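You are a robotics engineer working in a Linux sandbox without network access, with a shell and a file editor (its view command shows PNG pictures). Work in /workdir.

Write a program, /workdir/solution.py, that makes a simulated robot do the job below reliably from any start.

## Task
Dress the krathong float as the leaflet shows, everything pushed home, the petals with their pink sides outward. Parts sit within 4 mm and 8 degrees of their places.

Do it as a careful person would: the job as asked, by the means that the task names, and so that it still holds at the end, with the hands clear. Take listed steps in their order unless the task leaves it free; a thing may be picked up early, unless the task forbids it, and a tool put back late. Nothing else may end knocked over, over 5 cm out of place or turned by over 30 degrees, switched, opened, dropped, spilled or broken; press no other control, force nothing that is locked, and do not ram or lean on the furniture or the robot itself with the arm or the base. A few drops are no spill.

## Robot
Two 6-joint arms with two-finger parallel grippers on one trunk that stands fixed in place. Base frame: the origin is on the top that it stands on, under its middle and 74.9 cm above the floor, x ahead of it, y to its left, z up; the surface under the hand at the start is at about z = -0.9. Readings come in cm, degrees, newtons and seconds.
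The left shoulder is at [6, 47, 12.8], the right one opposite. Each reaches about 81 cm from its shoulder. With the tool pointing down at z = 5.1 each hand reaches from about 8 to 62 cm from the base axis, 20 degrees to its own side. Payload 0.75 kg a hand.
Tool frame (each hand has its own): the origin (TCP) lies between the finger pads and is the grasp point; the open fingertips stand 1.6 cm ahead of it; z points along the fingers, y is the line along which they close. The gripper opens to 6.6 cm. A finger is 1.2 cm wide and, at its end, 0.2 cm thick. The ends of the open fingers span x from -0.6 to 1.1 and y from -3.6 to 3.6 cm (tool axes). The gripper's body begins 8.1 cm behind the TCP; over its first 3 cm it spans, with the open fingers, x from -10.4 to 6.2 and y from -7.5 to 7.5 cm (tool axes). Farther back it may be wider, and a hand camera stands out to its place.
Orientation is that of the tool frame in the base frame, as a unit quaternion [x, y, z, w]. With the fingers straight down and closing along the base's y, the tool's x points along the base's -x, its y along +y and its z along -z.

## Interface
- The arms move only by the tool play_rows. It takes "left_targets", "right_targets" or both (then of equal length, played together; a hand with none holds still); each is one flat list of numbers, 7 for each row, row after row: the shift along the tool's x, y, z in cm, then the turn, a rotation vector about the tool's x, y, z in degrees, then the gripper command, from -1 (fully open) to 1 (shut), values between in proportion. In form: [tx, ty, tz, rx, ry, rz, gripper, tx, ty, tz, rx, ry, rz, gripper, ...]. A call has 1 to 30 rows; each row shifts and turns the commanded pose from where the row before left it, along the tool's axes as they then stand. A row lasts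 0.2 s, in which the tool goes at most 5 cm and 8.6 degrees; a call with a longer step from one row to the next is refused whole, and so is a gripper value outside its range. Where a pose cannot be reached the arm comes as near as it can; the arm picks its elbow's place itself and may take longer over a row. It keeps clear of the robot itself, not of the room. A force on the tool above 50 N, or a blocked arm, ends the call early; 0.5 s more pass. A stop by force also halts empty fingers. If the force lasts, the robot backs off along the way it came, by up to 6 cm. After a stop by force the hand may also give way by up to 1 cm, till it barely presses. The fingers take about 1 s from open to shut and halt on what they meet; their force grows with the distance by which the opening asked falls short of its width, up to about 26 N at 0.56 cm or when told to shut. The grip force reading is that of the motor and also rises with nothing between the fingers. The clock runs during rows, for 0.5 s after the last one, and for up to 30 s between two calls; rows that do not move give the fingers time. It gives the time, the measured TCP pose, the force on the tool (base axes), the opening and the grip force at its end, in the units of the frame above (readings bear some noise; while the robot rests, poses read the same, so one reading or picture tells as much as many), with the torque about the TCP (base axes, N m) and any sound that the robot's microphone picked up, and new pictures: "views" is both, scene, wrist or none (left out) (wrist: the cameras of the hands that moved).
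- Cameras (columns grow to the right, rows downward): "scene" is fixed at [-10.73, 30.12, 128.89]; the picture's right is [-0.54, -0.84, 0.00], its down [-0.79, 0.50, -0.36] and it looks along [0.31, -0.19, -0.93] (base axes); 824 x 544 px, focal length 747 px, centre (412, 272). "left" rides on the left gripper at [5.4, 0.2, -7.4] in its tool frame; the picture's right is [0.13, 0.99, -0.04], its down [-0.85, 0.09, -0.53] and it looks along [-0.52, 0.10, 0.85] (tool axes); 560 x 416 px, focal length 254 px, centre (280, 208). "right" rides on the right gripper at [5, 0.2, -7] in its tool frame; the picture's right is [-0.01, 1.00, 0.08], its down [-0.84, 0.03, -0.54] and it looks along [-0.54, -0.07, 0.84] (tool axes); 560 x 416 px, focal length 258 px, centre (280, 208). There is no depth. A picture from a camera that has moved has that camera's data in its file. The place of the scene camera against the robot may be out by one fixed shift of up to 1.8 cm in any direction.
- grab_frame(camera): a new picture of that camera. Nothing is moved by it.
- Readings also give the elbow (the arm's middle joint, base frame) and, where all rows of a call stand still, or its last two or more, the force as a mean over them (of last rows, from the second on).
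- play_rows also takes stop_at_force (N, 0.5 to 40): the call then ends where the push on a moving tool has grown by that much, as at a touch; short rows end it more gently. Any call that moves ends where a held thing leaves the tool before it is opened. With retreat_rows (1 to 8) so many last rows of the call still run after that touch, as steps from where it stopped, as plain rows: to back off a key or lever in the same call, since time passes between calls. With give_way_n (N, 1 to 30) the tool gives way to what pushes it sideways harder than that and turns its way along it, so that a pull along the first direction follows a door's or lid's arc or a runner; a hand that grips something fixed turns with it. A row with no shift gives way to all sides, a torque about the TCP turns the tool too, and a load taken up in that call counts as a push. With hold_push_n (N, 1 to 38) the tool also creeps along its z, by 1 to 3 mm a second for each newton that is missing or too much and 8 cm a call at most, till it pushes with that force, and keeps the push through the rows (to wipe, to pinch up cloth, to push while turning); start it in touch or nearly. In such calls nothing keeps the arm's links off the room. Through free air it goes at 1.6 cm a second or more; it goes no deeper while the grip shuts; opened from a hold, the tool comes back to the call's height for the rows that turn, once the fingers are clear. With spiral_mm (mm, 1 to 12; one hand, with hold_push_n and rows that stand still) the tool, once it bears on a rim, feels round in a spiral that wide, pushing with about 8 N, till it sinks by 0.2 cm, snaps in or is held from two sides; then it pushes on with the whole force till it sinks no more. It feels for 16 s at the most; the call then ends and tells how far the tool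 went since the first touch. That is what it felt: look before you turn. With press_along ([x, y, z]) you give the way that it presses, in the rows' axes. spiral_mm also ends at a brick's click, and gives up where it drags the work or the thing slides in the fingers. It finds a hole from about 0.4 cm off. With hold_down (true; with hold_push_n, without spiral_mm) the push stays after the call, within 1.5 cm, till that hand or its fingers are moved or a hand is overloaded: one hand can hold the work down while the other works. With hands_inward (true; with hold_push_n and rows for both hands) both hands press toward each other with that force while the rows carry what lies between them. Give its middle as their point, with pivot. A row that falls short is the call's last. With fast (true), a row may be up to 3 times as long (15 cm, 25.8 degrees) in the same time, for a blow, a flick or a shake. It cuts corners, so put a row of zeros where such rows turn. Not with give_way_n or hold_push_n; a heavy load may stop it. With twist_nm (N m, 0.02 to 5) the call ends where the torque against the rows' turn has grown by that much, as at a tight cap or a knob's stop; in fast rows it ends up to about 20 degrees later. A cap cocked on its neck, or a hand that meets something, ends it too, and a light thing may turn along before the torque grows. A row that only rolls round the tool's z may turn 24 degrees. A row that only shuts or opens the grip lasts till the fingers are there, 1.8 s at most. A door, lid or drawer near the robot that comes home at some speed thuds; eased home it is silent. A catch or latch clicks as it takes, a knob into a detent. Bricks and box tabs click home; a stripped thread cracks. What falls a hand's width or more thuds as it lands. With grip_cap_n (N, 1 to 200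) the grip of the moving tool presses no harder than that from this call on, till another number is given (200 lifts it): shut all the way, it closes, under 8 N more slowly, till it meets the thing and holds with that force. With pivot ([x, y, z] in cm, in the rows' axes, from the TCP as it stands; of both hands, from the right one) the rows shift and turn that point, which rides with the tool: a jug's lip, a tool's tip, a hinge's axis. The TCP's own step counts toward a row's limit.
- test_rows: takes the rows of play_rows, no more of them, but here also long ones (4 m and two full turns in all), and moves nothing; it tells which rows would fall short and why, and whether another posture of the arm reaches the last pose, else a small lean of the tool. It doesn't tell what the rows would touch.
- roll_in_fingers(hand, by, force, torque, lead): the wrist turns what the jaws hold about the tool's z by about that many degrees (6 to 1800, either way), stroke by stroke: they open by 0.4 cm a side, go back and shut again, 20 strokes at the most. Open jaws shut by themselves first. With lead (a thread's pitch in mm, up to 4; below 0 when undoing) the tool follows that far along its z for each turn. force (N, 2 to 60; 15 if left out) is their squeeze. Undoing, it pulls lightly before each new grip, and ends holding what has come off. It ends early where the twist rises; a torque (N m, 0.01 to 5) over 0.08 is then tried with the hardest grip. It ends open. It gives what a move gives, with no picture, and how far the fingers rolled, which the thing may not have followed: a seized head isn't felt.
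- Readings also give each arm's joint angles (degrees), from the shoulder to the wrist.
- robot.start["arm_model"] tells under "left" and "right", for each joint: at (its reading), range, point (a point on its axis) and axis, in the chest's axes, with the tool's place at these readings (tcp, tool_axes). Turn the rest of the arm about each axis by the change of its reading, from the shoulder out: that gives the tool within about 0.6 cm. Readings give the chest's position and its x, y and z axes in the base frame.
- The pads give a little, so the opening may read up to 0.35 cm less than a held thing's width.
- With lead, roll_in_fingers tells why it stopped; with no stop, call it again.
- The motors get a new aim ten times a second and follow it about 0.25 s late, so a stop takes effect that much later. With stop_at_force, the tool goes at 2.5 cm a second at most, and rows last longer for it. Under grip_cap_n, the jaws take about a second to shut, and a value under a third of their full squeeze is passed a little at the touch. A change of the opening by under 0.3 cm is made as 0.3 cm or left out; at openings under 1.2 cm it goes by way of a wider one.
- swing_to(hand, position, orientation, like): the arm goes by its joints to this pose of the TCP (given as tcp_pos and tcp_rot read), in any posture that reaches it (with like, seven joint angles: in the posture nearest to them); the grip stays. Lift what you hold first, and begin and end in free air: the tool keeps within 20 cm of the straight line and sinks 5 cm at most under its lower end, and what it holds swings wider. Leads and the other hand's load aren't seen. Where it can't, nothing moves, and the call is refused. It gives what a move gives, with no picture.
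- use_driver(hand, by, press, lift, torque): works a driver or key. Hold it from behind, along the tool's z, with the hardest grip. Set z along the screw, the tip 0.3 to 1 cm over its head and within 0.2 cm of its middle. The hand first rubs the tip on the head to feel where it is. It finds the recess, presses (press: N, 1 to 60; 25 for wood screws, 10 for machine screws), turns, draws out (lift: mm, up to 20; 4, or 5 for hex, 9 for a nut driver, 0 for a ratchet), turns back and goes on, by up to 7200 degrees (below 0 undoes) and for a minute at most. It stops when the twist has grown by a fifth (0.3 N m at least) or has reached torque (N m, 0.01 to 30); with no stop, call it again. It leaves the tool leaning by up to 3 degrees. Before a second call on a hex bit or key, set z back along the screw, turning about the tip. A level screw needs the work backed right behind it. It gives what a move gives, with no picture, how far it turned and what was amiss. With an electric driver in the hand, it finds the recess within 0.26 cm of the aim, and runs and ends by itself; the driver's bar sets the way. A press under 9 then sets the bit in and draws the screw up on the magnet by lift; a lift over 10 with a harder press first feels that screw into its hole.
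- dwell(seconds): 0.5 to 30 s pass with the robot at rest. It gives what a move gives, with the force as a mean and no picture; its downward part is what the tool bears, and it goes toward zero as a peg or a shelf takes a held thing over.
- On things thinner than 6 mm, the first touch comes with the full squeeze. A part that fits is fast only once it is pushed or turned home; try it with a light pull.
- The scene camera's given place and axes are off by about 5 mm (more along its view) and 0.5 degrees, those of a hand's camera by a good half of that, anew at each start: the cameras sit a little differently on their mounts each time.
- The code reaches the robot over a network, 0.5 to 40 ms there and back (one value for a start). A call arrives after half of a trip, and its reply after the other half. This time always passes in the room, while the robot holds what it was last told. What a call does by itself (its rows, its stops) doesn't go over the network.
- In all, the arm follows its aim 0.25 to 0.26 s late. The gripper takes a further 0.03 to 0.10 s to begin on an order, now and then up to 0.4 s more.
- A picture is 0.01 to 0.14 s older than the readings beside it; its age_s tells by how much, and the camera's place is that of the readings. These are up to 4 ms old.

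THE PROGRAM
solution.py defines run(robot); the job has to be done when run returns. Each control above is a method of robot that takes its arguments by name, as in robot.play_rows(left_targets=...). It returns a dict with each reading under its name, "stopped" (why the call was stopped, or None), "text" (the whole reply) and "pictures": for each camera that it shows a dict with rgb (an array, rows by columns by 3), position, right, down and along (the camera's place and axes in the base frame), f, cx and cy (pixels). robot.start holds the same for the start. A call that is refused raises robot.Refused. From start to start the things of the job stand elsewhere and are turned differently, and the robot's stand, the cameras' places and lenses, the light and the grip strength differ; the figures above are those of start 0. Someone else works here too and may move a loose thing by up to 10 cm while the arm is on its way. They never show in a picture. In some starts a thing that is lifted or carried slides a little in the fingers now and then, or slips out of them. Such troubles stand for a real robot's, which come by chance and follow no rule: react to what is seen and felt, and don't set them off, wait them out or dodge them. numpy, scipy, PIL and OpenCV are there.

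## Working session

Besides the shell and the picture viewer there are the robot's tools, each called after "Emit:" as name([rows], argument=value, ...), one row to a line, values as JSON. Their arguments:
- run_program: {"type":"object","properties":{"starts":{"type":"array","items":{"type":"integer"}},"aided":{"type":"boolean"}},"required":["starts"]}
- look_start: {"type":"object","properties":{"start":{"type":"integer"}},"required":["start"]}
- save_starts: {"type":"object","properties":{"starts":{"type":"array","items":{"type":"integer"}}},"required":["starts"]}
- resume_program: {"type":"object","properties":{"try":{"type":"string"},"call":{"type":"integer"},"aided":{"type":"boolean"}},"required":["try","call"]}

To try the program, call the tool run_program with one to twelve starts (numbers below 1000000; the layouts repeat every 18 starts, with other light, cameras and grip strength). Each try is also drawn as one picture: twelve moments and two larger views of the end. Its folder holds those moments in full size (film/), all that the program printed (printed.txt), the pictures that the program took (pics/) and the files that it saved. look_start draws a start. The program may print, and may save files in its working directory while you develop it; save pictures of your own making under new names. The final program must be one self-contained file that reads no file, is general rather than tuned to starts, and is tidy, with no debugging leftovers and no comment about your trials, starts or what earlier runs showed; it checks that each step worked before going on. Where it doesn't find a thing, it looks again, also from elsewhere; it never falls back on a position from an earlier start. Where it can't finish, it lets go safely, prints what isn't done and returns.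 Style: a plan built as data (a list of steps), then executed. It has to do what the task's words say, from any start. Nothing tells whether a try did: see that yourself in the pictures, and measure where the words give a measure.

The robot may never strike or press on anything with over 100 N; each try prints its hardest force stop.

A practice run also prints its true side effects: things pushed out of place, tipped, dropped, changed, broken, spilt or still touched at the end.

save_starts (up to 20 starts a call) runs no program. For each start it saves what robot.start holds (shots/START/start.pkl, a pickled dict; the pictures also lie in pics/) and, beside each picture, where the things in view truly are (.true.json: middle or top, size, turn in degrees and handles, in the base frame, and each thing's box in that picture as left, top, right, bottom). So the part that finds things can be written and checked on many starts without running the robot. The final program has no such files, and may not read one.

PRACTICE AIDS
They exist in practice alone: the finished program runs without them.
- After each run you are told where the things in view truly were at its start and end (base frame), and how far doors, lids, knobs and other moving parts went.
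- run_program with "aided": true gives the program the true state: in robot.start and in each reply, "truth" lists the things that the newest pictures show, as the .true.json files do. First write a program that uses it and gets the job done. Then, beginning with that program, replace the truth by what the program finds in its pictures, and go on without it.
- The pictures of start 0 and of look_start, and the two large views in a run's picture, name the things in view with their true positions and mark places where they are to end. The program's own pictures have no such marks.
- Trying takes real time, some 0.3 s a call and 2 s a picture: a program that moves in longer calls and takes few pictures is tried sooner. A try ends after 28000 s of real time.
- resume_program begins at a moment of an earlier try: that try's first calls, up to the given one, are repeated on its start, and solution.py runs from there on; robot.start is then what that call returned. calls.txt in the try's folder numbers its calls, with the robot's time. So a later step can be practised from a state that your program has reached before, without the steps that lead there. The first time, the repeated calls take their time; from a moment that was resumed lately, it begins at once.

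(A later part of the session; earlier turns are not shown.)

```bash
cd /workdir && cat src/10_base.py src/15_shapes.py
```

```text
"""Dress a krathong float: marigolds, petals, candle and incense, in the leaflet's order.

Lengths are in cm and angles in radians unless a name says otherwise.
"""
import copy
import heapq
import itertools
from dataclasses import dataclass
from functools import lru_cache

import cv2
import numpy as np
from scipy.optimize import least_squares
from scipy.spatial import ConvexHull
from scipy.spatial.distance import cdist
from scipy.spatial.transform import Rotation

HANDS = ("left", "right")
OTHER = {"left": "right", "right": "left"}  #D
JOINTS = [0, 1, 3, 4, 5, 6]
DEG = np.pi / 180
UP = np.array([0.0, 0.0, 1.0])
WRIST = np.array([0.0, 0.0, -20.0])  # in the tool frame
PAD = np.array([0.25, 0.0, 0.7])  # the middle of the pads, in the tool frame


class Trouble(Exception):
    """A step did not work out."""


# ---------------------------------------------------------------- poses

def rot(v):
    """Rotation matrix of a rotation vector."""
    return cv2.Rodrigues(np.asarray(v, float))[0]


def rotvec(R):
    return cv2.Rodrigues(R)[0].ravel()


def pose(p=(0, 0, 0), R=None):
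    T = np.eye(4)
    T[:3, 3] = p
    if R is not None:
        T[:3, :3] = R
    return T


def flat_pose(x, y, z, yaw):
    return pose((x, y, z), rot(UP * yaw))


def inv(T):
    return pose(-T[:3, :3].T @ T[:3, 3], T[:3, :3].T)


def apply(T, points):
    return np.asarray(points, float) @ T[:3, :3].T + T[:3, 3]


def raised(T, height):
    return pose(UP * height) @ T


def backed(T, way):
    return T @ pose(-UP * way)


def bearing(v):
    return np.arctan2(v[1], v[0])


def yaw_of(T):
    return bearing(T[:, 0])


def wrap(angle):
    return (angle + np.pi) % (2 * np.pi) - np.pi


def unit(v):
    return v / np.linalg.norm(v, axis=-1, keepdims=True)


def between(A, B, t):
    turn = rot(t * rotvec(A[:3, :3].T @ B[:3, :3]))
    return pose(A[:3, 3] + t * (B[:3, 3] - A[:3, 3]), A[:3, :3] @ turn)


def gap(A, B):
    """Distance and angle between two poses."""
    return np.linalg.norm(A[:3, 3] - B[:3, 3]), np.linalg.norm(rotvec(A[:3, :3].T @ B[:3, :3]))


def tool_axes(heading, lean=0.0, roll=0.0):
    """Fingers down, swung by lean toward the heading, then rolled about themselves."""
    return rot(UP * heading) @ rot([0, -lean, 0]) @ np.diag([-1.0, 1.0, -1.0]) @ rot(UP * roll)


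def ring(radius, count):
    a = np.arange(count) * 2 * np.pi / count
    return radius * np.c_[np.cos(a), np.sin(a), 0 * a]


# ---------------------------------------------------------------- kinematics

def overhang(q):
    """How far the upper arm leans outward or back from its base, where no camera has looked."""
    return -30 * np.sin(q[1]) * max(np.sin(q[0]), 0.65)


class Chain:
    """One arm's joints, from the model that the robot gives."""

    def __init__(self, model, chest):
        self.at = np.array(model["at"])[JOINTS] * DEG
        self.limits = np.array(model["range"])[JOINTS] * DEG
        self.points = np.array(model["point"])[JOINTS] + chest
        self.axes = unit(np.array(model["axis"])[JOINTS])
        axes = Rotation.from_matrix(np.array(model["tool_axes"]).T).as_matrix()
        self.tool = pose(np.array(model["tcp"]) + chest, axes)
        self.shoulder = self.points[1]

    def bent(self, errors):
        """This chain with each joint's zero turned and its seat shifted and tilted, a row of seven for each."""
        chain, W = copy.deepcopy(self), np.eye(4)
        for i, (point, axis, error) in enumerate(zip(self.points, self.axes, errors)):
            W = W @ pose(point + error[1:4], rot(error[4:]) @ rot(axis * error[0])) @ pose(-point)
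            chain.points[i], chain.axes[i] = apply(W, point), W[:3, :3] @ axis
        chain.tool = W @ self.tool
        return chain

    def frames(self, q):
        """Tool pose, and a point and the axis of each joint."""
        R, t = np.eye(3), np.zeros(3)
        points, axes = np.empty((6, 3)), np.empty((6, 3))
        for i in range(6):
            points[i], axes[i] = R @ self.points[i] + t, R @ self.axes[i]
            R = R @ rot(self.axes[i] * (q[i] - self.at[i]))
            t = points[i] - R @ self.points[i]
        return pose(t, R) @ self.tool, points, axes

    def forward(self, q):
        return self.frames(q)[0]

    def jacobian(self, q, point=(0, 0, 0)):
        T, points, axes = self.frames(q)
        return T, np.vstack([np.cross(axes, apply(T, point) - points).T, axes.T])

    def heading(self, p):
        return bearing(p - self.shoulder)

    def seed(self, T):
        """Joint angles near the usual elbow-up posture for a tool pose."""
        q = np.array([0, 15, 85, 0, 65, 0]) * DEG
        turn = wrap(self.heading(apply(T, WRIST)) - self.heading(self.points[4]))
        q[0] = self.at[0] + turn * self.axes[0][2]
        S, _, axes = self.frames(q)
        D = S[:3, :3].T @ T[:3, :3]
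        q[5] = np.arctan2(D[1, 0] - D[0, 1], D[0, 0] + D[1, 1]) * np.sign(axes[5] @ S[:3, 2])
        return q

    def stretch(self, T):
        """How far the wrist is from the shoulder at a tool pose."""
        return np.linalg.norm(apply(T, WRIST) - self.shoulder)

    def allows(self, q, margin):
        """Whether the joints keep a margin from their limits, the wrist is bent and the elbow is tucked in."""
        room = np.minimum(q - self.limits[:, 0], self.limits[:, 1] - q) * [1, 1, 1, 1, 1, 2]
        return room.min() > margin and q[4] > 7 * DEG + margin and overhang(q) < 20 - 20 * margin

    def inverse(self, T, near=None, margin=10 * DEG):
        """Joint angles for a tool pose, or None where it is out of reach."""
        if self.stretch(T) > 60 - 6 * margin:
            return None
        q = self.seed(T) if near is None else np.array(near)
        for _ in range(25):
            S, J = self.jacobian(q)
            miss = np.r_[T[:3, 3] - S[:3, 3], 20 * rotvec(T[:3, :3] @ S[:3, :3].T)]
            if np.abs(miss).max() < 2e-3:
                q[5] = wrap(q[5]) if near is None else q[5]
                return q if self.allows(q, margin) else None
            J[3:] *= 20
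            step = np.linalg.solve(J.T @ J + 0.05 * np.eye(6), J.T @ miss)
            q += step * min(1.0, 0.5 / np.abs(step).max())
        return None

    def line(self, q, goal):
        """Joint angles along the straight way from a posture to a tool pose, or None where it can't be gone."""
        T = self.forward(q)
        length, angle = gap(T, goal)
        count = int(max(length / 2.0, angle / (6 * DEG))) + 1
        path = [q]
        for i in range(count):
            path.append(self.inverse(between(T, goal, (i + 1) / count), path[-1], 2.5 * DEG))
            if path[-1] is None or np.abs(path[-1] - path[-2]).max() > 30 * DEG:
                return None
        return path[1:]

# ---------------------------------------------------------------- shapes

# Each colour as the logs of red and of blue over green, overdrawn so that paler views still lean to it.
TINTS = {"green": (-1.3, -1.3), "orange": (1.5, -1.0), "yellow": (0.15, -2.0), "pink": (1.0, 0.6),
         "purple": (0.9, 1.3), "red": (1.5, 0.1), "tan": (0.45, -1.4)}


class Solid:
    """A convex piece of one colour."""

    def __init__(self, corners, tint=None):
        self.corners, self.tint = np.asarray(corners, float), tint
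        hull = ConvexHull(self.corners)
        self.faces = hull.equations
        self.planes = np.unique(self.faces.round(5), axis=0)
        self.sides = np.c_[np.repeat(np.arange(len(self.faces)), 3), hull.neighbors.ravel()]
        self.edges = self.corners[hull.simplices[:, [1, 2, 2, 0, 0, 1]].reshape(-1, 2)]
        self.middle = self.corners.mean(0)
        self.radius = np.linalg.norm(self.corners - self.middle, axis=1).max()

    def scaled(self, scale):
        return Solid(self.corners * scale, self.tint)

    def hit(self, eye, points):
        """Where the ray from the eye through each point enters the piece: 1 at the point, inf for nowhere."""
        rate = (points - eye) @ self.planes[:, :3].T + 1e-9
        t = -(self.planes[:, :3] @ eye + self.planes[:, 3]) / rate
        enter, leave = np.where(rate < 0, t, -np.inf).max(1), np.where(rate > 0, t, np.inf).min(1)
        return np.where((enter < leave) & (leave > 0), enter, np.inf)

    def outline(self, eye, spacing):
        """Points of the outline, so many radians apart, their outward normals and the piece's width there."""
        front = self.faces[:, :3] @ eye + self.faces[:, 3] > 0
        a, b = self.edges[front[self.sides[:, 0]] & ~front[self.sides[:, 1]]].transpose(1, 0, 2)
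        ends = np.r_[0, np.cumsum(np.linalg.norm(unit(a - eye) - unit(b - eye), axis=1))]
        at = np.interp(np.arange(spacing / 2, ends[-1], spacing), ends, np.arange(len(ends)))
        a, b = a[at.astype(int)], b[at.astype(int)]
        points = a + (at % 1)[:, None] * (b - a)
        normals = unit(np.cross(b - a, points - eye))
        normals *= np.sign(np.sum(normals * (points - self.middle), axis=1))[:, None]
        steps = np.array([0.1, 0.2, 0.3, 0.45, 0.7, 1.0])
        inside = points[:, None] - normals[:, None] * steps[:, None]
        covered = np.isfinite(self.hit(eye, inside.reshape(-1, 3))).reshape(-1, len(steps))
        return points, normals, (covered * steps).max(1, initial=0) + 0.05

    def skin(self, spacing):
        """Points along the edges."""
        a, b = self.edges.transpose(1, 0, 2)
        t = np.linspace(0, 1, int(4 * self.radius / spacing) + 2)[:, None, None]
        points = np.vstack([self.corners, (a + t * (b - a)).reshape(-1, 3)])
        return points[np.unique((points / spacing).round(), axis=0, return_index=True)[1]]


def turned(tint, *rings, count=12):
    """A round piece from (height, radius) pairs."""
    return Solid(np.vstack([ring(radius, count) + UP * height for height, radius in rings]), tint)


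def mirrored(tint, *corners):
    """A piece from the corners on its +y side."""
    return Solid([(x, side * y, z) for x, y, z in corners for side in (1, -1)], tint)


def box(xs, ys, zs):
    return Solid(list(itertools.product(xs, ys, zs)))


def distances(placed, points):
    """How far each point is at the least from the nearest of the (solid, pose) pairs; below 0 inside."""
    planes = np.vstack([solid.planes @ inv(T) for solid, T in placed]).astype(np.float32)
    firsts = np.cumsum([len(solid.planes) for solid, _ in placed[:-1]], dtype=int)
    heights = planes[:, :3] @ points.T.astype(np.float32) + planes[:, 3:]
    return np.min([block.max(0) for block in np.split(heights, firsts)], axis=0)


# The hand in its tool frame: a finger with its pad on y = 0, then rail, motor, two cameras and wrist.
FINGER = np.array([(x, y, z) for z, xs, ys in [(1.65, (-0.35, 0.85), (0, 0.35)), (-4.5, (-2.3, 2.5), (0.45, 2.6)),
                                                 (-7.0, (-2.5, 2.7), (0.45, 2.6))] for x in xs for y in ys])
FINGERS = {side: Solid(FINGER * [1, side, 1]) for side in (1, -1)}
HAND = [box((-3.6, 3.3), (-7.6, 7.6), (-10, -7)), box((-2.6, 2.6), (-2.6, 2.6), (-16, -10)),
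        box((4.2, 6.3), (-0.8, 1.4), (-9.2, -7)), box((-11.6, -3.5), (-2.4, 2.4), (-13.4, -9.5)),
        turned(None, (-15, 3.5), (-19, 5), (-24, 4), count=8)]
HAND_SKIN = np.vstack([solid.skin(3.0) for solid in HAND] + [solid.corners for solid in HAND])
# The trunk, the arms' bases, and the unseen room outside them.
SURROUND = [Solid(np.vstack([ring(5.5, 10) + (3, 0, -2), ring(5.5, 10) + (3, 0, 5), ring(4, 10) + (-10, 0, 45)])),
            *[Solid(np.vstack([ring(8, 10) + (6, 47 * side, z) for z in (-2, 16)])) for side in (1, -1)],
            *[box((-90, 90), (66 * side, 99 * side), (-9, 90)) for side in (1, -1)]]


def finger_solids(tool, width):
    return [(finger, tool @ pose((0, side * width / 2, 0))) for side, finger in FINGERS.items()]


def hand_corners(tool, width):
    return np.vstack([apply(tool, HAND_SKIN)] + [apply(T, solid.corners) for solid, T in finger_solids(tool, width)])


def room_to_points(tool, width, points):
    """The room between the hand and each point; all but the fingers count with a margin."""
    rooms = np.full(len(points), 5.0)
    near = np.linalg.norm(points - apply(tool, (-2, 0, -7)), axis=1) < 16
    rooms[near] = np.minimum(distances(finger_solids(tool, width), points[near]),
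                             distances([(solid, tool) for solid in HAND], points[near]) - 0.5)
    return rooms


def room_to_walls(tool, width, walls):
    rooms = distances(walls, hand_corners(tool, width))
    return min(rooms[:len(HAND_SKIN)].min() - 0.7, rooms.min())


# ---------------------------------------------------------------- the kit

# The kit's shapes at full size; its true size is measured on the float.
FLOAT_RADIUS, FLOAT_HEIGHT, RACK_HEIGHT, DEPTH = 10.0, 4.0, 2.6, 2.03
HOLES = np.vstack([np.zeros((1, 3)), ring(8.6, 8), ring(5.2, 5), ring(2.3, 3)])
HOLE_KINDS = ["candle"] + ["petal"] * 8 + ["marigold"] * 5 + ["incense"] * 3
HOLE_AREAS = np.array([1.14] + [0.43] * 8 + [0.13] * 5 + [0.06] * 3)
ORDER = ("marigold", "petal", "candle", "incense")

# A part's frame starts at its tip, with z along it and x toward a petal's pink side.
PETAL_FOLD = [(-0.4, 2.17, 6.26), (-0.19, 2.17, 6.26), (0.45, 0, 6.26)]
SHAPES = {
    "marigold": [turned("orange", *[(3.8 + 1.5 * np.sin(a), 1.78 * np.cos(a)) for a in np.linspace(-1.3, 1.3, 6)]),
                 turned("green", (2.0, 0.33), (2.75, 0.6), count=8),
                 turned("tan", (0, 0.03), (0.42, 0.18), (2.1, 0.18), count=8)],
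    "petal": [mirrored("green", (-0.4, 1.9, 2), (-0.19, 1.9, 2), (0.45, 0.6, 2), (-0.4, 2.75, 4.15),
                       (-0.19, 2.75, 4.15), (0.46, 1.2, 3.8), *PETAL_FOLD),
              mirrored("green", *PETAL_FOLD, (1.03, 0.1, 9.7), (1.27, 0.1, 9.7)),
              mirrored("pink", *[(x, y, z) for x in (0.47, 0.5) for y, z in [(0.47, 2), (0.85, 3.57), (0, 5.2)]]),
              mirrored("tan", *[(x, 0.54, z) for x in (-0.17, 0.17) for z in (0, 2.05)])],
    "candle": [turned("yellow", (0, 0.45), (0.25, 0.61), (10.0, 0.61), (10.7, 0.18))],
    "incense": [turned("purple", (5.23, 0.21), (17.05, 0.21), count=8),
                turned("red", (0, 0.03), (0.35, 0.125), (5.23, 0.125), count=8)],
}
# Thickness between the pads, how far off one picture may put the tip, and the heights that show the colour.
TRAITS = {"marigold": (3.2, 0.9, (3.8,)), "petal": (0.9, 0.9, (5.8, 6.6, 7.4)),
          "candle": (1.2, 1.9, (3, 4.5, 6, 7.5, 9)), "incense": (0.45, 0.9, (6, 7.5, 9, 10.5, 12, 14, 16))}
# In N: the grip, a push that means a touch, and the hardest push inside a hole.
FORCES = {"marigold": (10, 3.5, 5), "petal": (22, 4, 15), "candle": (20, 4, 10), "incense": (20, 2.5, 2.5)}
# Where the pads go (x and z), the tilt of the faces there, and the fingers' leans with their drawbacks.
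GRIPS = {"marigold": [(0, 3.85, 0, {25: 0, 35: 0.1, 45: 0.5})],
         "petal": [(0.05, 4.6, 0, {35: 0, 45: 0.3}),
                   (0.2, 7.05, 11, {-8: 1.0, 0: 0.7, 8: 0.5, 16: 0.4, 25: 0.4, 35: 0.4, 45: 0.6})],
         "candle": [(0, 8.2, 0, {20: 0.1, 30: 0, 40: 0.3})],
         "incense": [(0, 11.5, 0, {15: 0.2, 20: 0.1, 25: 0, 32: 0.2}), (0, 14, 0, {12: 0.7, 20: 0.6, 30: 0.6})]}


class Kind:
    """One kind of part at the kit's true size."""

    def __init__(self, name, scale):
        self.name, self.round = name, name != "petal"
        self.holes = [i for i, kind in enumerate(HOLE_KINDS) if kind == name]
        self.solids = [solid.scaled(scale) for solid in SHAPES[name]]
        self.skin = np.vstack([solid.skin(0.8) for solid in self.solids])
        self.length = max(solid.corners[:, 2].max() for solid in self.solids) + 0.4
        self.skin = np.vstack([self.skin, [*self.skin[self.skin[:, 2].argmax(), :2], self.length]])
        self.force, self.touch, self.push = FORCES[name]
        thickness, self.leeway, heights = TRAITS[name]
        self.thickness, self.core = thickness * scale, np.array(heights) * scale
        self.opening = self.thickness + 1.2
        if name == "marigold":
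            self.skin[:, :2] *= 0.92  # its fringe gives way
        self.grips = [(pose((x * scale, 0, z * scale), rot([0, tilt * DEG, 0]) @ tool_axes(side * 90 * DEG, lean * DEG))
                       @ pose(-PAD), drawback)
                      for x, z, tilt, leans in GRIPS[name] for lean, drawback in leans.items()
                      for side in ((0,) if self.round else (1, -1))]
```

```bash
cd /workdir && cat src/20_arm.py src/40_room.py
```

```text
# ---------------------------------------------------------------- cameras

def camera_pose(picture):
    axes = np.c_[picture["right"], picture["down"], picture["along"]]
    return pose(picture["position"], Rotation.from_matrix(axes).as_matrix())


class Shot:
    """A hand camera's picture with the readings that go with it."""

    def __init__(self, arm, picture):
        self.arm, self.q, self.rgb, self.maps = arm, arm.q, np.asarray(picture["rgb"]), {}
        self.centre = np.array([picture["cx"], picture["cy"]]) - 0.5
        self.rest = inv(arm.model.forward(self.q)) @ camera_pose(picture) @ inv(arm.mount)
        self.fingers = finger_solids(arm.tool, arm.width) + finger_solids(arm.partner.tool, arm.partner.width)
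        self.place()

    def place(self):
        """Put the camera where the arm's calibration says that it truly was."""
        self.tool = self.arm.chain.forward(self.q) @ self.rest
        self.camera, self.f = self.tool @ self.arm.lens, self.arm.f

    @property
    def eye(self):
        return self.camera[:3, 3]

    def project(self, points):
        local = apply(inv(self.camera), points)
        return local[..., :2] / np.maximum(local[..., 2:], 0.5) * self.f + self.centre

    def rays(self, pixels):
        flat = (np.asarray(pixels, float) - self.centre) / self.f
        return np.concatenate([flat, np.ones_like(flat[..., :1])], -1) @ self.camera[:3, :3].T

    def on_level(self, pixels, z):
        rays = self.rays(pixels)
        return self.eye + rays * ((z - self.eye[2]) / np.minimum(rays[..., 2:], -1e-3))

    def shows(self, pixels, margin=0):
        return np.all(np.abs(pixels - self.centre) < self.centre - margin, axis=-1)

    def sample(self, tint, pixels):
        """How near the colour at these pixels (rows by columns by 2) is to a tint; without one, the colour itself."""
        if tint not in self.maps:
            image = cv2.GaussianBlur(self.rgb.astype(np.float32), (0, 0), 0.6) + 10
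            if tint:
                r, g, b = cv2.split(np.log(image))
                image = -np.hypot(1.6 * (r - g - TINTS[tint][0]), b - g - TINTS[tint][1])
            self.maps[tint] = image
        return cv2.remap(self.maps[tint], pixels.astype(np.float32), None, cv2.INTER_LINEAR,
                         borderMode=cv2.BORDER_REPLICATE)

    def sees(self, points, blinds=()):
        """Which points lie in the picture and behind neither a finger nor one of the (solid, pose) pairs."""
        seen = self.shows(self.project(points), 4) & ((points - self.eye) @ self.camera[:3, 2] > 2)
        ways = unit(points - self.eye)
        for solid, T in [*self.fingers, *blinds]:
            near = seen & (np.linalg.norm(np.cross(ways, apply(T, solid.middle) - self.eye), axis=1) < solid.radius)
            if near.any():
                seen[near] = solid.hit(apply(inv(T), self.eye), apply(inv(T), points[near])) > 1
        return seen


# ---------------------------------------------------------------- arms

class Arm:
    """Moves one arm in true poses, making up for its joints' errors and friction."""

    OPEN = 6.6
    DRAG = 4.0  # the upward force in N that the joints' friction feigns while the tool comes down
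    BURDEN = 14.5  # a pull in N that neither friction nor a part's weight explains

    def __init__(self, robot, hand):
        start = robot.start
        self.robot, self.hand, self.partner = robot, hand, None
        self.model = Chain(start["arm_model"][hand], np.array(start["chest position"]))
        self.side = np.sign(self.model.shoulder[1])
        self.sag = np.array([0, 1, 0.4, 0, 0, 0]) * DEG  # joint minus aim, without friction
        self.grip = -1.0
        self.kind = self.hold = None  # what it holds, and that part's pose in the tool frame
        self.note(start)
        self.aim = self.q
        self.focal = start["pictures"][hand]["f"]
        self.field = start["pictures"][hand]["cy"] / self.focal  # the slope of the picture's upper edge
        self.mount = inv(self.model.forward(self.q)) @ camera_pose(start["pictures"][hand])
        self.assume(np.zeros(49))

    def assume(self, errors):
        """Take these as the errors of the joints, of the camera's seat and of its focal length."""
        self.errors = errors
        self.chain = self.model.bent(errors[:42].reshape(6, 7))
        self.lens = self.mount @ pose(errors[42:45], rot(errors[45:48]))
        self.f = self.focal * (1 + errors[48])

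    def note(self, reply):
        """Take in a reply's readings; the tool's pose adds digits to the joint angles."""
        h = self.hand
        self.width, self.push = reply[h + "_grip_width"], reply[h + "_contact_force"][2] - self.DRAG
        self.force = np.array(reply[h + "_contact_force"])  #D
        q = np.array(reply[h + "_joint angles"])[JOINTS] * DEG
        T, J = self.model.jacobian(q)
        turn = rotvec(Rotation.from_quat(reply[h + "_tcp_rot"]).as_matrix() @ T[:3, :3].T)
        self.q = q + damped_step(J, np.r_[reply[h + "_tcp_pos"] - T[:3, 3], turn], 12, 15)

    @property
    def tool(self):
        return self.chain.forward(self.q)

    def view(self, target, heading, lean, roll, distance):
        """The tool pose that has a target so far from the camera, and ahead of the fingertips in its picture."""
        R = tool_axes(heading, lean, roll)
        eye = target - R @ self.lens[:3, :3] @ unit(np.array([0, -0.25, 1])) * distance
        return pose(eye - R @ self.lens[:3, 3], R)

    def look(self):
        return Shot(self, self.play([], still=2, views="wrist")["pictures"][self.hand])

    def resume(self):
        """Give the motors a known aim where the arm stands, since rows only count from the last one."""
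        self.aim = self.q - self.sag
        T = self.model.forward(self.aim)
        try:
            self.note(self.robot.swing_to(
                hand=self.hand, position=T[:3, 3].tolist(), like=(np.insert(self.aim, 2, 0) / DEG).tolist(),
                orientation=Rotation.from_matrix(T[:3, :3]).as_quat().tolist()))
        except self.robot.Refused:
            self.aim = self.q

    def play(self, aims, still=0, views="none", **options):
        """Lead the motors' aim through these joint angles, one row each."""
        before = self.q
        aims = [self.aim, *aims]
        way = np.sign(aims[-1] - aims[max(len(aims) - 3, 0)])
        aims = aims[1:] + aims[-1:] * still
        for first in range(0, len(aims), 30):
            rows = []
            for q in aims[first:first + 30]:
                step = inv(self.model.forward(self.aim)) @ self.model.forward(q)
                rows += [*step[:3, 3], *(rotvec(step[:3, :3]) / DEG), self.grip]
                self.aim = q
            targets = {self.hand + "_targets": [float(v) for v in rows]}
            reply = self.robot.play_rows(views=views, **targets, **options)
            self.note(reply)
            if reply["stopped"] or "out of reach" in reply["text"]:
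                self.resume()
                raise Trouble("the %s hand was stopped" % self.hand)
        if self.push < 2.5:
            lag, band = self.q - self.aim, self.band(self.q)
            sliding = (self.q - before) * way > 0.1 * DEG
            self.sag = np.where(sliding, lag + way * band, np.clip(self.sag, lag - band, lag + band))
        return reply

    def load(self, q):
        """How far the arm is stretched out, 1 being usual."""
        wrist = self.chain.frames(q)[1][4]
        return (np.hypot(*(wrist - self.chain.shoulder)[:2]) + 10) / 52

    def band(self, q):
        """How far friction lets each joint trail its aim, either way."""
        return np.array([0.1, self.load(q), 0.2, 0.1, 0.08, 0.1]) * DEG

    def follow(self, path, pace=2.5):
        """Go through joint angles, aiming past them by what weight and friction hold back."""
        aims, last = [self.aim], self.q
        side = np.clip((self.aim - self.q + self.sag) / self.band(self.q), -1, 1)
        for q in path:
            side = np.clip(side + (q - last) / (0.2 * DEG), -1, 1)
            self.sag[1] *= self.load(q) / self.load(last)
            goal, begin = q - self.sag + side * self.band(q), aims[-1]
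            length, angle = gap(self.model.forward(begin), self.model.forward(goal))
            count = int(max(length / pace, angle / (6.5 * DEG), np.abs(goal - begin).max() / (7 * DEG))) + 1
            aims += [begin + (goal - begin) * (i + 1) / count for i in range(count)]
            last = q
        if path:
            self.play(aims[1:])

    def go(self, goal, pace=1.2):
        """Move the tool along a straight line."""
        path = self.chain.line(self.q, goal)
        if path is None:
            raise Trouble("the %s hand can't go there" % self.hand)
        self.follow(path, pace)

    def fingers(self, width, force=200):
        """Set the opening; at 0 the fingers shut with the given force."""
        grip = float(np.clip(1 - 2 * width / self.OPEN, -1, 1))
        if grip != self.grip:
            self.grip = grip
            self.play([], still=3, grip_cap_n=force)

    def feels(self, kind):
        """Whether the shut fingers stand as far apart as a part of this kind is thick."""
        return 0.4 * kind.thickness < self.width < 1.3 * kind.thickness + 0.2

    def offset(self, goal, point):
        """Where a tool point is against where it would be with the tool at the goal."""
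        return apply(self.tool, point) - apply(goal, point)

    def creep(self, goal, point, rise, gain=0.8):
        """One small step up or down that steers a tool point toward the goal's plumb line."""
        T, J = self.chain.jacobian(self.q, point)
        turn = rotvec(goal[:3, :3] @ T[:3, :3].T)
        turn *= gain * max(0.0, 1 - 0.7 * DEG / (np.linalg.norm(turn) + 1e-9))
        self.play([self.aim + damped_step(J, np.r_[-gain * self.offset(goal, point)[:2], rise, turn], 6, 1)])
        trace("creep", rise, self.offset(goal, point), self.force, self.width)  #D

    def lower(self, goal, point, height=0.0):
        """Come down in even steps till a tool point is so high above its goal, or something is in the way."""
        for _ in range(8 + int(2 * self.offset(goal, point)[2])):
            left = self.offset(goal, point)[2] - height
            if left < 0.15 or self.push > 4:
                return
            self.creep(goal, point, -left / np.ceil(left / 0.65))

    def line_up(self, goal, point):
        """Bring a tool point to just above its goal, coming down afresh where it lands beside the plumb line."""
        for within in (0.07, 0.08, 0.1, np.inf):
            self.lower(goal, point, 0.35)
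            if np.hypot(*self.offset(goal, point)[:2]) < within:
                return
            self.go(raised(goal, 3.5))
            self.go(raised(goal, 2.0))

    def press(self, goal, point, depth, force):
        """Lower a tool point so deep under its goal, or till it meets that force; tells how deep it is then."""
        for _ in range(12):
            if -self.offset(goal, point)[2] > depth or self.push > force:
                break
            self.creep(goal, point, -0.35)
        return -self.offset(goal, point)[2]

    def ease(self, point):
        """Take the push off, so that the arm won't spring when the fingers open."""
        for _ in range(6):
            if self.push > 0:
                self.creep(self.tool, point, 0.1 + self.push / 15)

    def draw(self, point, height):
        """Pull a tool point straight up."""
        start = self.tool
        for _ in range(16):
            if self.offset(start, point)[2] > height:
                return
            self.creep(start, point, 0.65)


def damped_step(J, miss, lever, damping):
    """The joint step that best makes up a miss of place and turn, turns counting with the lever."""
    weight = np.array([1, 1, 1, lever, lever, lever])
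    A = J * weight[:, None]
    return np.linalg.solve(A.T @ A + damping ** 2 * np.eye(6), A.T @ (miss * weight))

# ---------------------------------------------------------------- what is where

def side_of(point):
    return "left" if point[1] > 0 else "right"


@dataclass(eq=False)
class Part:
    kind: Kind
    pose: np.ndarray
    hole: int = None  # the float's hole in which it sits

    @property
    def skin(self):
        return apply(self.pose, self.kind.skin)

    @property
    def side(self):
        return side_of(self.pose[:3, 3])


class Room:
    """The float, the parts and whatever else the hands have to keep clear of."""

    def __init__(self, top, scale):
        self.top, self.scale, self.depth = top, scale, DEPTH * scale
        self.table = top[2, 3] - FLOAT_HEIGHT * scale
        self.rack_top = self.table + RACK_HEIGHT * scale
        self.kinds = {name: Kind(name, scale) for name in ORDER}
        self.float = turned("green", (-FLOAT_HEIGHT, FLOAT_RADIUS), (0, FLOAT_RADIUS), count=32).scaled(scale)
        self.fixtures = {"table": box((-200, 200), (-200, 200), (-50, self.table))}
        self.parts = []
        x, y = top[:2, 3]  # beside and beyond the float, the room counts as filled till it has been seen
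        self.fixtures.update(left=box((0, 90), (y + 14, 90), (-5, 15)), right=box((0, 90), (-90, y - 14), (-5, 15)),
                             ahead=Solid([(x + way, y + side, z) for way, z in [(10, -1), (24, 28), (40, 28), (40, -1)]
                                          for side in (-15, 15)]))

    def correct(self, top, scale):
        """Take a better measure of the float, and shift what was measured along with it."""
        shift = pose(top[:3, 3] - self.top[:3, 3])
        for part in self.parts:
            part.pose = shift @ part.pose
        self.fixtures = {name: Solid(apply(shift, solid.corners)) for name, solid in self.fixtures.items()}
        self.top, self.scale = top, scale
        self.table, self.rack_top = self.table + shift[2, 3], self.rack_top + shift[2, 3]

    def mouth(self, hole):
        """A part's pose with its tip on a hole and its x outward."""
        return self.top @ flat_pose(*HOLES[hole] * self.scale, bearing(HOLES[hole]))

    def seat(self, hole):
        return raised(self.mouth(hole), -self.depth)

    def seated(self):
        return {part.hole: part for part in self.parts if part.hole is not None}

    def lacks(self, kind):
        """How many parts of a kind the float still needs."""
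        return len(set(kind.holes) - set(self.seated()))

    def move_float(self, top):
        for part in self.seated().values():
            part.pose = top @ inv(self.top) @ part.pose
        self.top = top

    def move_rack(self, part, T):
        """Take a new pose of a part in a rack, and shift its neighbours along with it."""
        shift = pose((T - part.pose)[:3, 3] * [1, 1, 0])
        for other in [other for other in self.parts if other.hole is None and other.side == part.side]:
            other.pose = shift @ other.pose
        part.pose = T

    def floor(self, part):
        """The height of what a part stands in."""
        return self.rack_top if part.hole is None else self.top[2, 3]

    def blinds(self, but=None):
        return [(solid, part.pose) for part in self.parts if part is not but for solid in part.kind.solids[:2]]

    def dressed(self):
        """The float with the main pieces of what sits on it, in its own frame."""
        return [self.float] + [Solid(apply(inv(self.top) @ part.pose, solid.corners), solid.tint)
                               for part in self.seated().values() for solid in part.kind.solids
                               if solid.tint == part.kind.solids[0].tint]

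    def screens(self):
        """What may hide the bench."""
        return [(self.fixtures["ahead"], np.eye(4))] + [(solid, self.top) for solid in self.dressed()]

    def walls(self):
        return [(solid, np.eye(4)) for solid in [*SURROUND, *self.fixtures.values()]] + [(self.float, self.top)]


class Space:
    """Tells how much room one arm has in a posture, and finds it ways."""

    def __init__(self, room, arm, loaded=True):
        self.arm, self.chain, self.walls, self.loaded = arm, arm.chain, room.walls(), loaded and arm.kind
        self.points = np.vstack([[0, 0, -100]] + [part.skin for part in room.parts])
        self.partner = self.body(arm.partner, arm.partner.q)

    @staticmethod
    def body(arm, q):
        """The tool's pose, points on the hand and points along the forearm."""
        T, joints, _ = arm.chain.frames(q)
        return T, hand_corners(T, arm.width), np.linspace(joints[2], joints[4], 6)

    def room_to_things(self, q):
        arm = self.arm
        T, _, forearm = self.body(arm, q)
        rooms = [room_to_points(T, arm.width, self.points).min(), room_to_walls(T, arm.width, self.walls),
                 distances(self.walls, forearm).min() - 4, cdist(forearm, self.points).min() - 4]
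        if self.loaded:
            held = apply(T @ arm.hold, arm.kind.skin)
            rooms += [distances(self.walls, held).min(), cdist(held, self.points).min()]
        return min(rooms)

    def room_to_partner(self, q):
        return room_between(self.body(self.arm, q), self.partner)

    def rooms(self, q):
        return np.array([self.room_to_things(q), self.room_to_partner(q)])

    def clear(self, path, need):
        return all(np.all(self.rooms(path[i]) > need) for i in sorted(range(len(path)), key=lambda i: i % 4))

    def sweep(self, a, b):
        """Postures from one to the other, all joints turning evenly."""
        count = int(np.abs((b - a) * [1, 1, 1, 0.6, 0.6, 0.35]).max() / (2 * DEG)) + 1
        return list(np.linspace(a, b, count + 1)[1:])

    def ways_up(self, q, need):
        """Straight ways from a posture into free air, shortest first."""
        T, here = self.chain.forward(q), self.rooms(q)
        ways = [[q]] if here.min() > need else []
        inward = unit((self.chain.shoulder - T[:3, 3]) * [1, 1, 0])
        for direction in (UP, UP + 0.7 * inward, -T[:3, 2], UP + (0, 3 * self.arm.side, 0)):
            path = [q]
            for way in range(3, 22, 3):
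                more = self.chain.line(path[-1], pose(unit(direction) * way) @ T)
                if more is None or not self.clear(more, np.minimum(0.6 * here, here).clip(max=need) - 0.05):
                    break
                path = path + more
                if self.clear(path[-1:], need):
                    ways.append(path)
            if len(ways) > 3:
                break
        return ways

    def way(self, goal):
        """The legs of a clear way from where the arm stands to a posture, or None."""
        def length(postures):
            return np.linalg.norm(np.diff(postures, axis=0) * [1, 1, 1, 0.5, 0.5, 0.2], axis=1).sum()

        rng = np.random.default_rng(0)
        for need in (2.0, 1.0):
            pairs = sorted(itertools.product(self.ways_up(self.arm.q, need), self.ways_up(goal, need)),
                           key=lambda pair: length(pair[0] + pair[1][::-1]))
            choices = [(out, [], back) for out, back in pairs]
            detours = [(out, [(out[-1] + back[-1]) / 2 + rng.normal([0, -15, 0, 0, 0, 0], 14) * DEG], back)
                       for out, back in itertools.islice(itertools.cycle(pairs), 150)]
            detours = [d for d in detours if self.chain.inverse(self.chain.forward(d[1][0]), d[1][0]) is not None]
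            for out, via, back in choices + sorted(detours, key=lambda d: length(d[0] + d[1] + d[2][::-1])):
                stops = [out[-1], *via, back[-1]]
                across = [self.sweep(a, b) for a, b in zip(stops, stops[1:])]
                if all(self.clear(leg, need) for leg in across):
                    return [out[1:], *across, back[-2::-1]]
        return None


def room_between(body, other):
    (_, hand, forearm), (_, other_hand, other_forearm) = body, other
    return min(cdist(hand, other_hand).min() - 3, cdist(hand, other_forearm).min() - 6,
               cdist(forearm, other_hand).min() - 6, cdist(forearm, other_forearm).min() - 10)


def strain(chain, q):
    """How awkward a posture is."""
    stretch = chain.stretch(chain.forward(q))
    return ((max(stretch - 50, 0) / 8) ** 2 + (max(overhang(q) - 6, 0) / 6) ** 2
            + 0.15 * q[3] ** 2 + 0.03 * q[5] ** 2 + max(0.6 - q[4], q[4] - 1.7, 0))


def tightness(room):
    """The drawback of having so little room; inf where it isn't enough."""
    return 0.25 / min(room, 2.5) if room > 0.1 else np.inf
```

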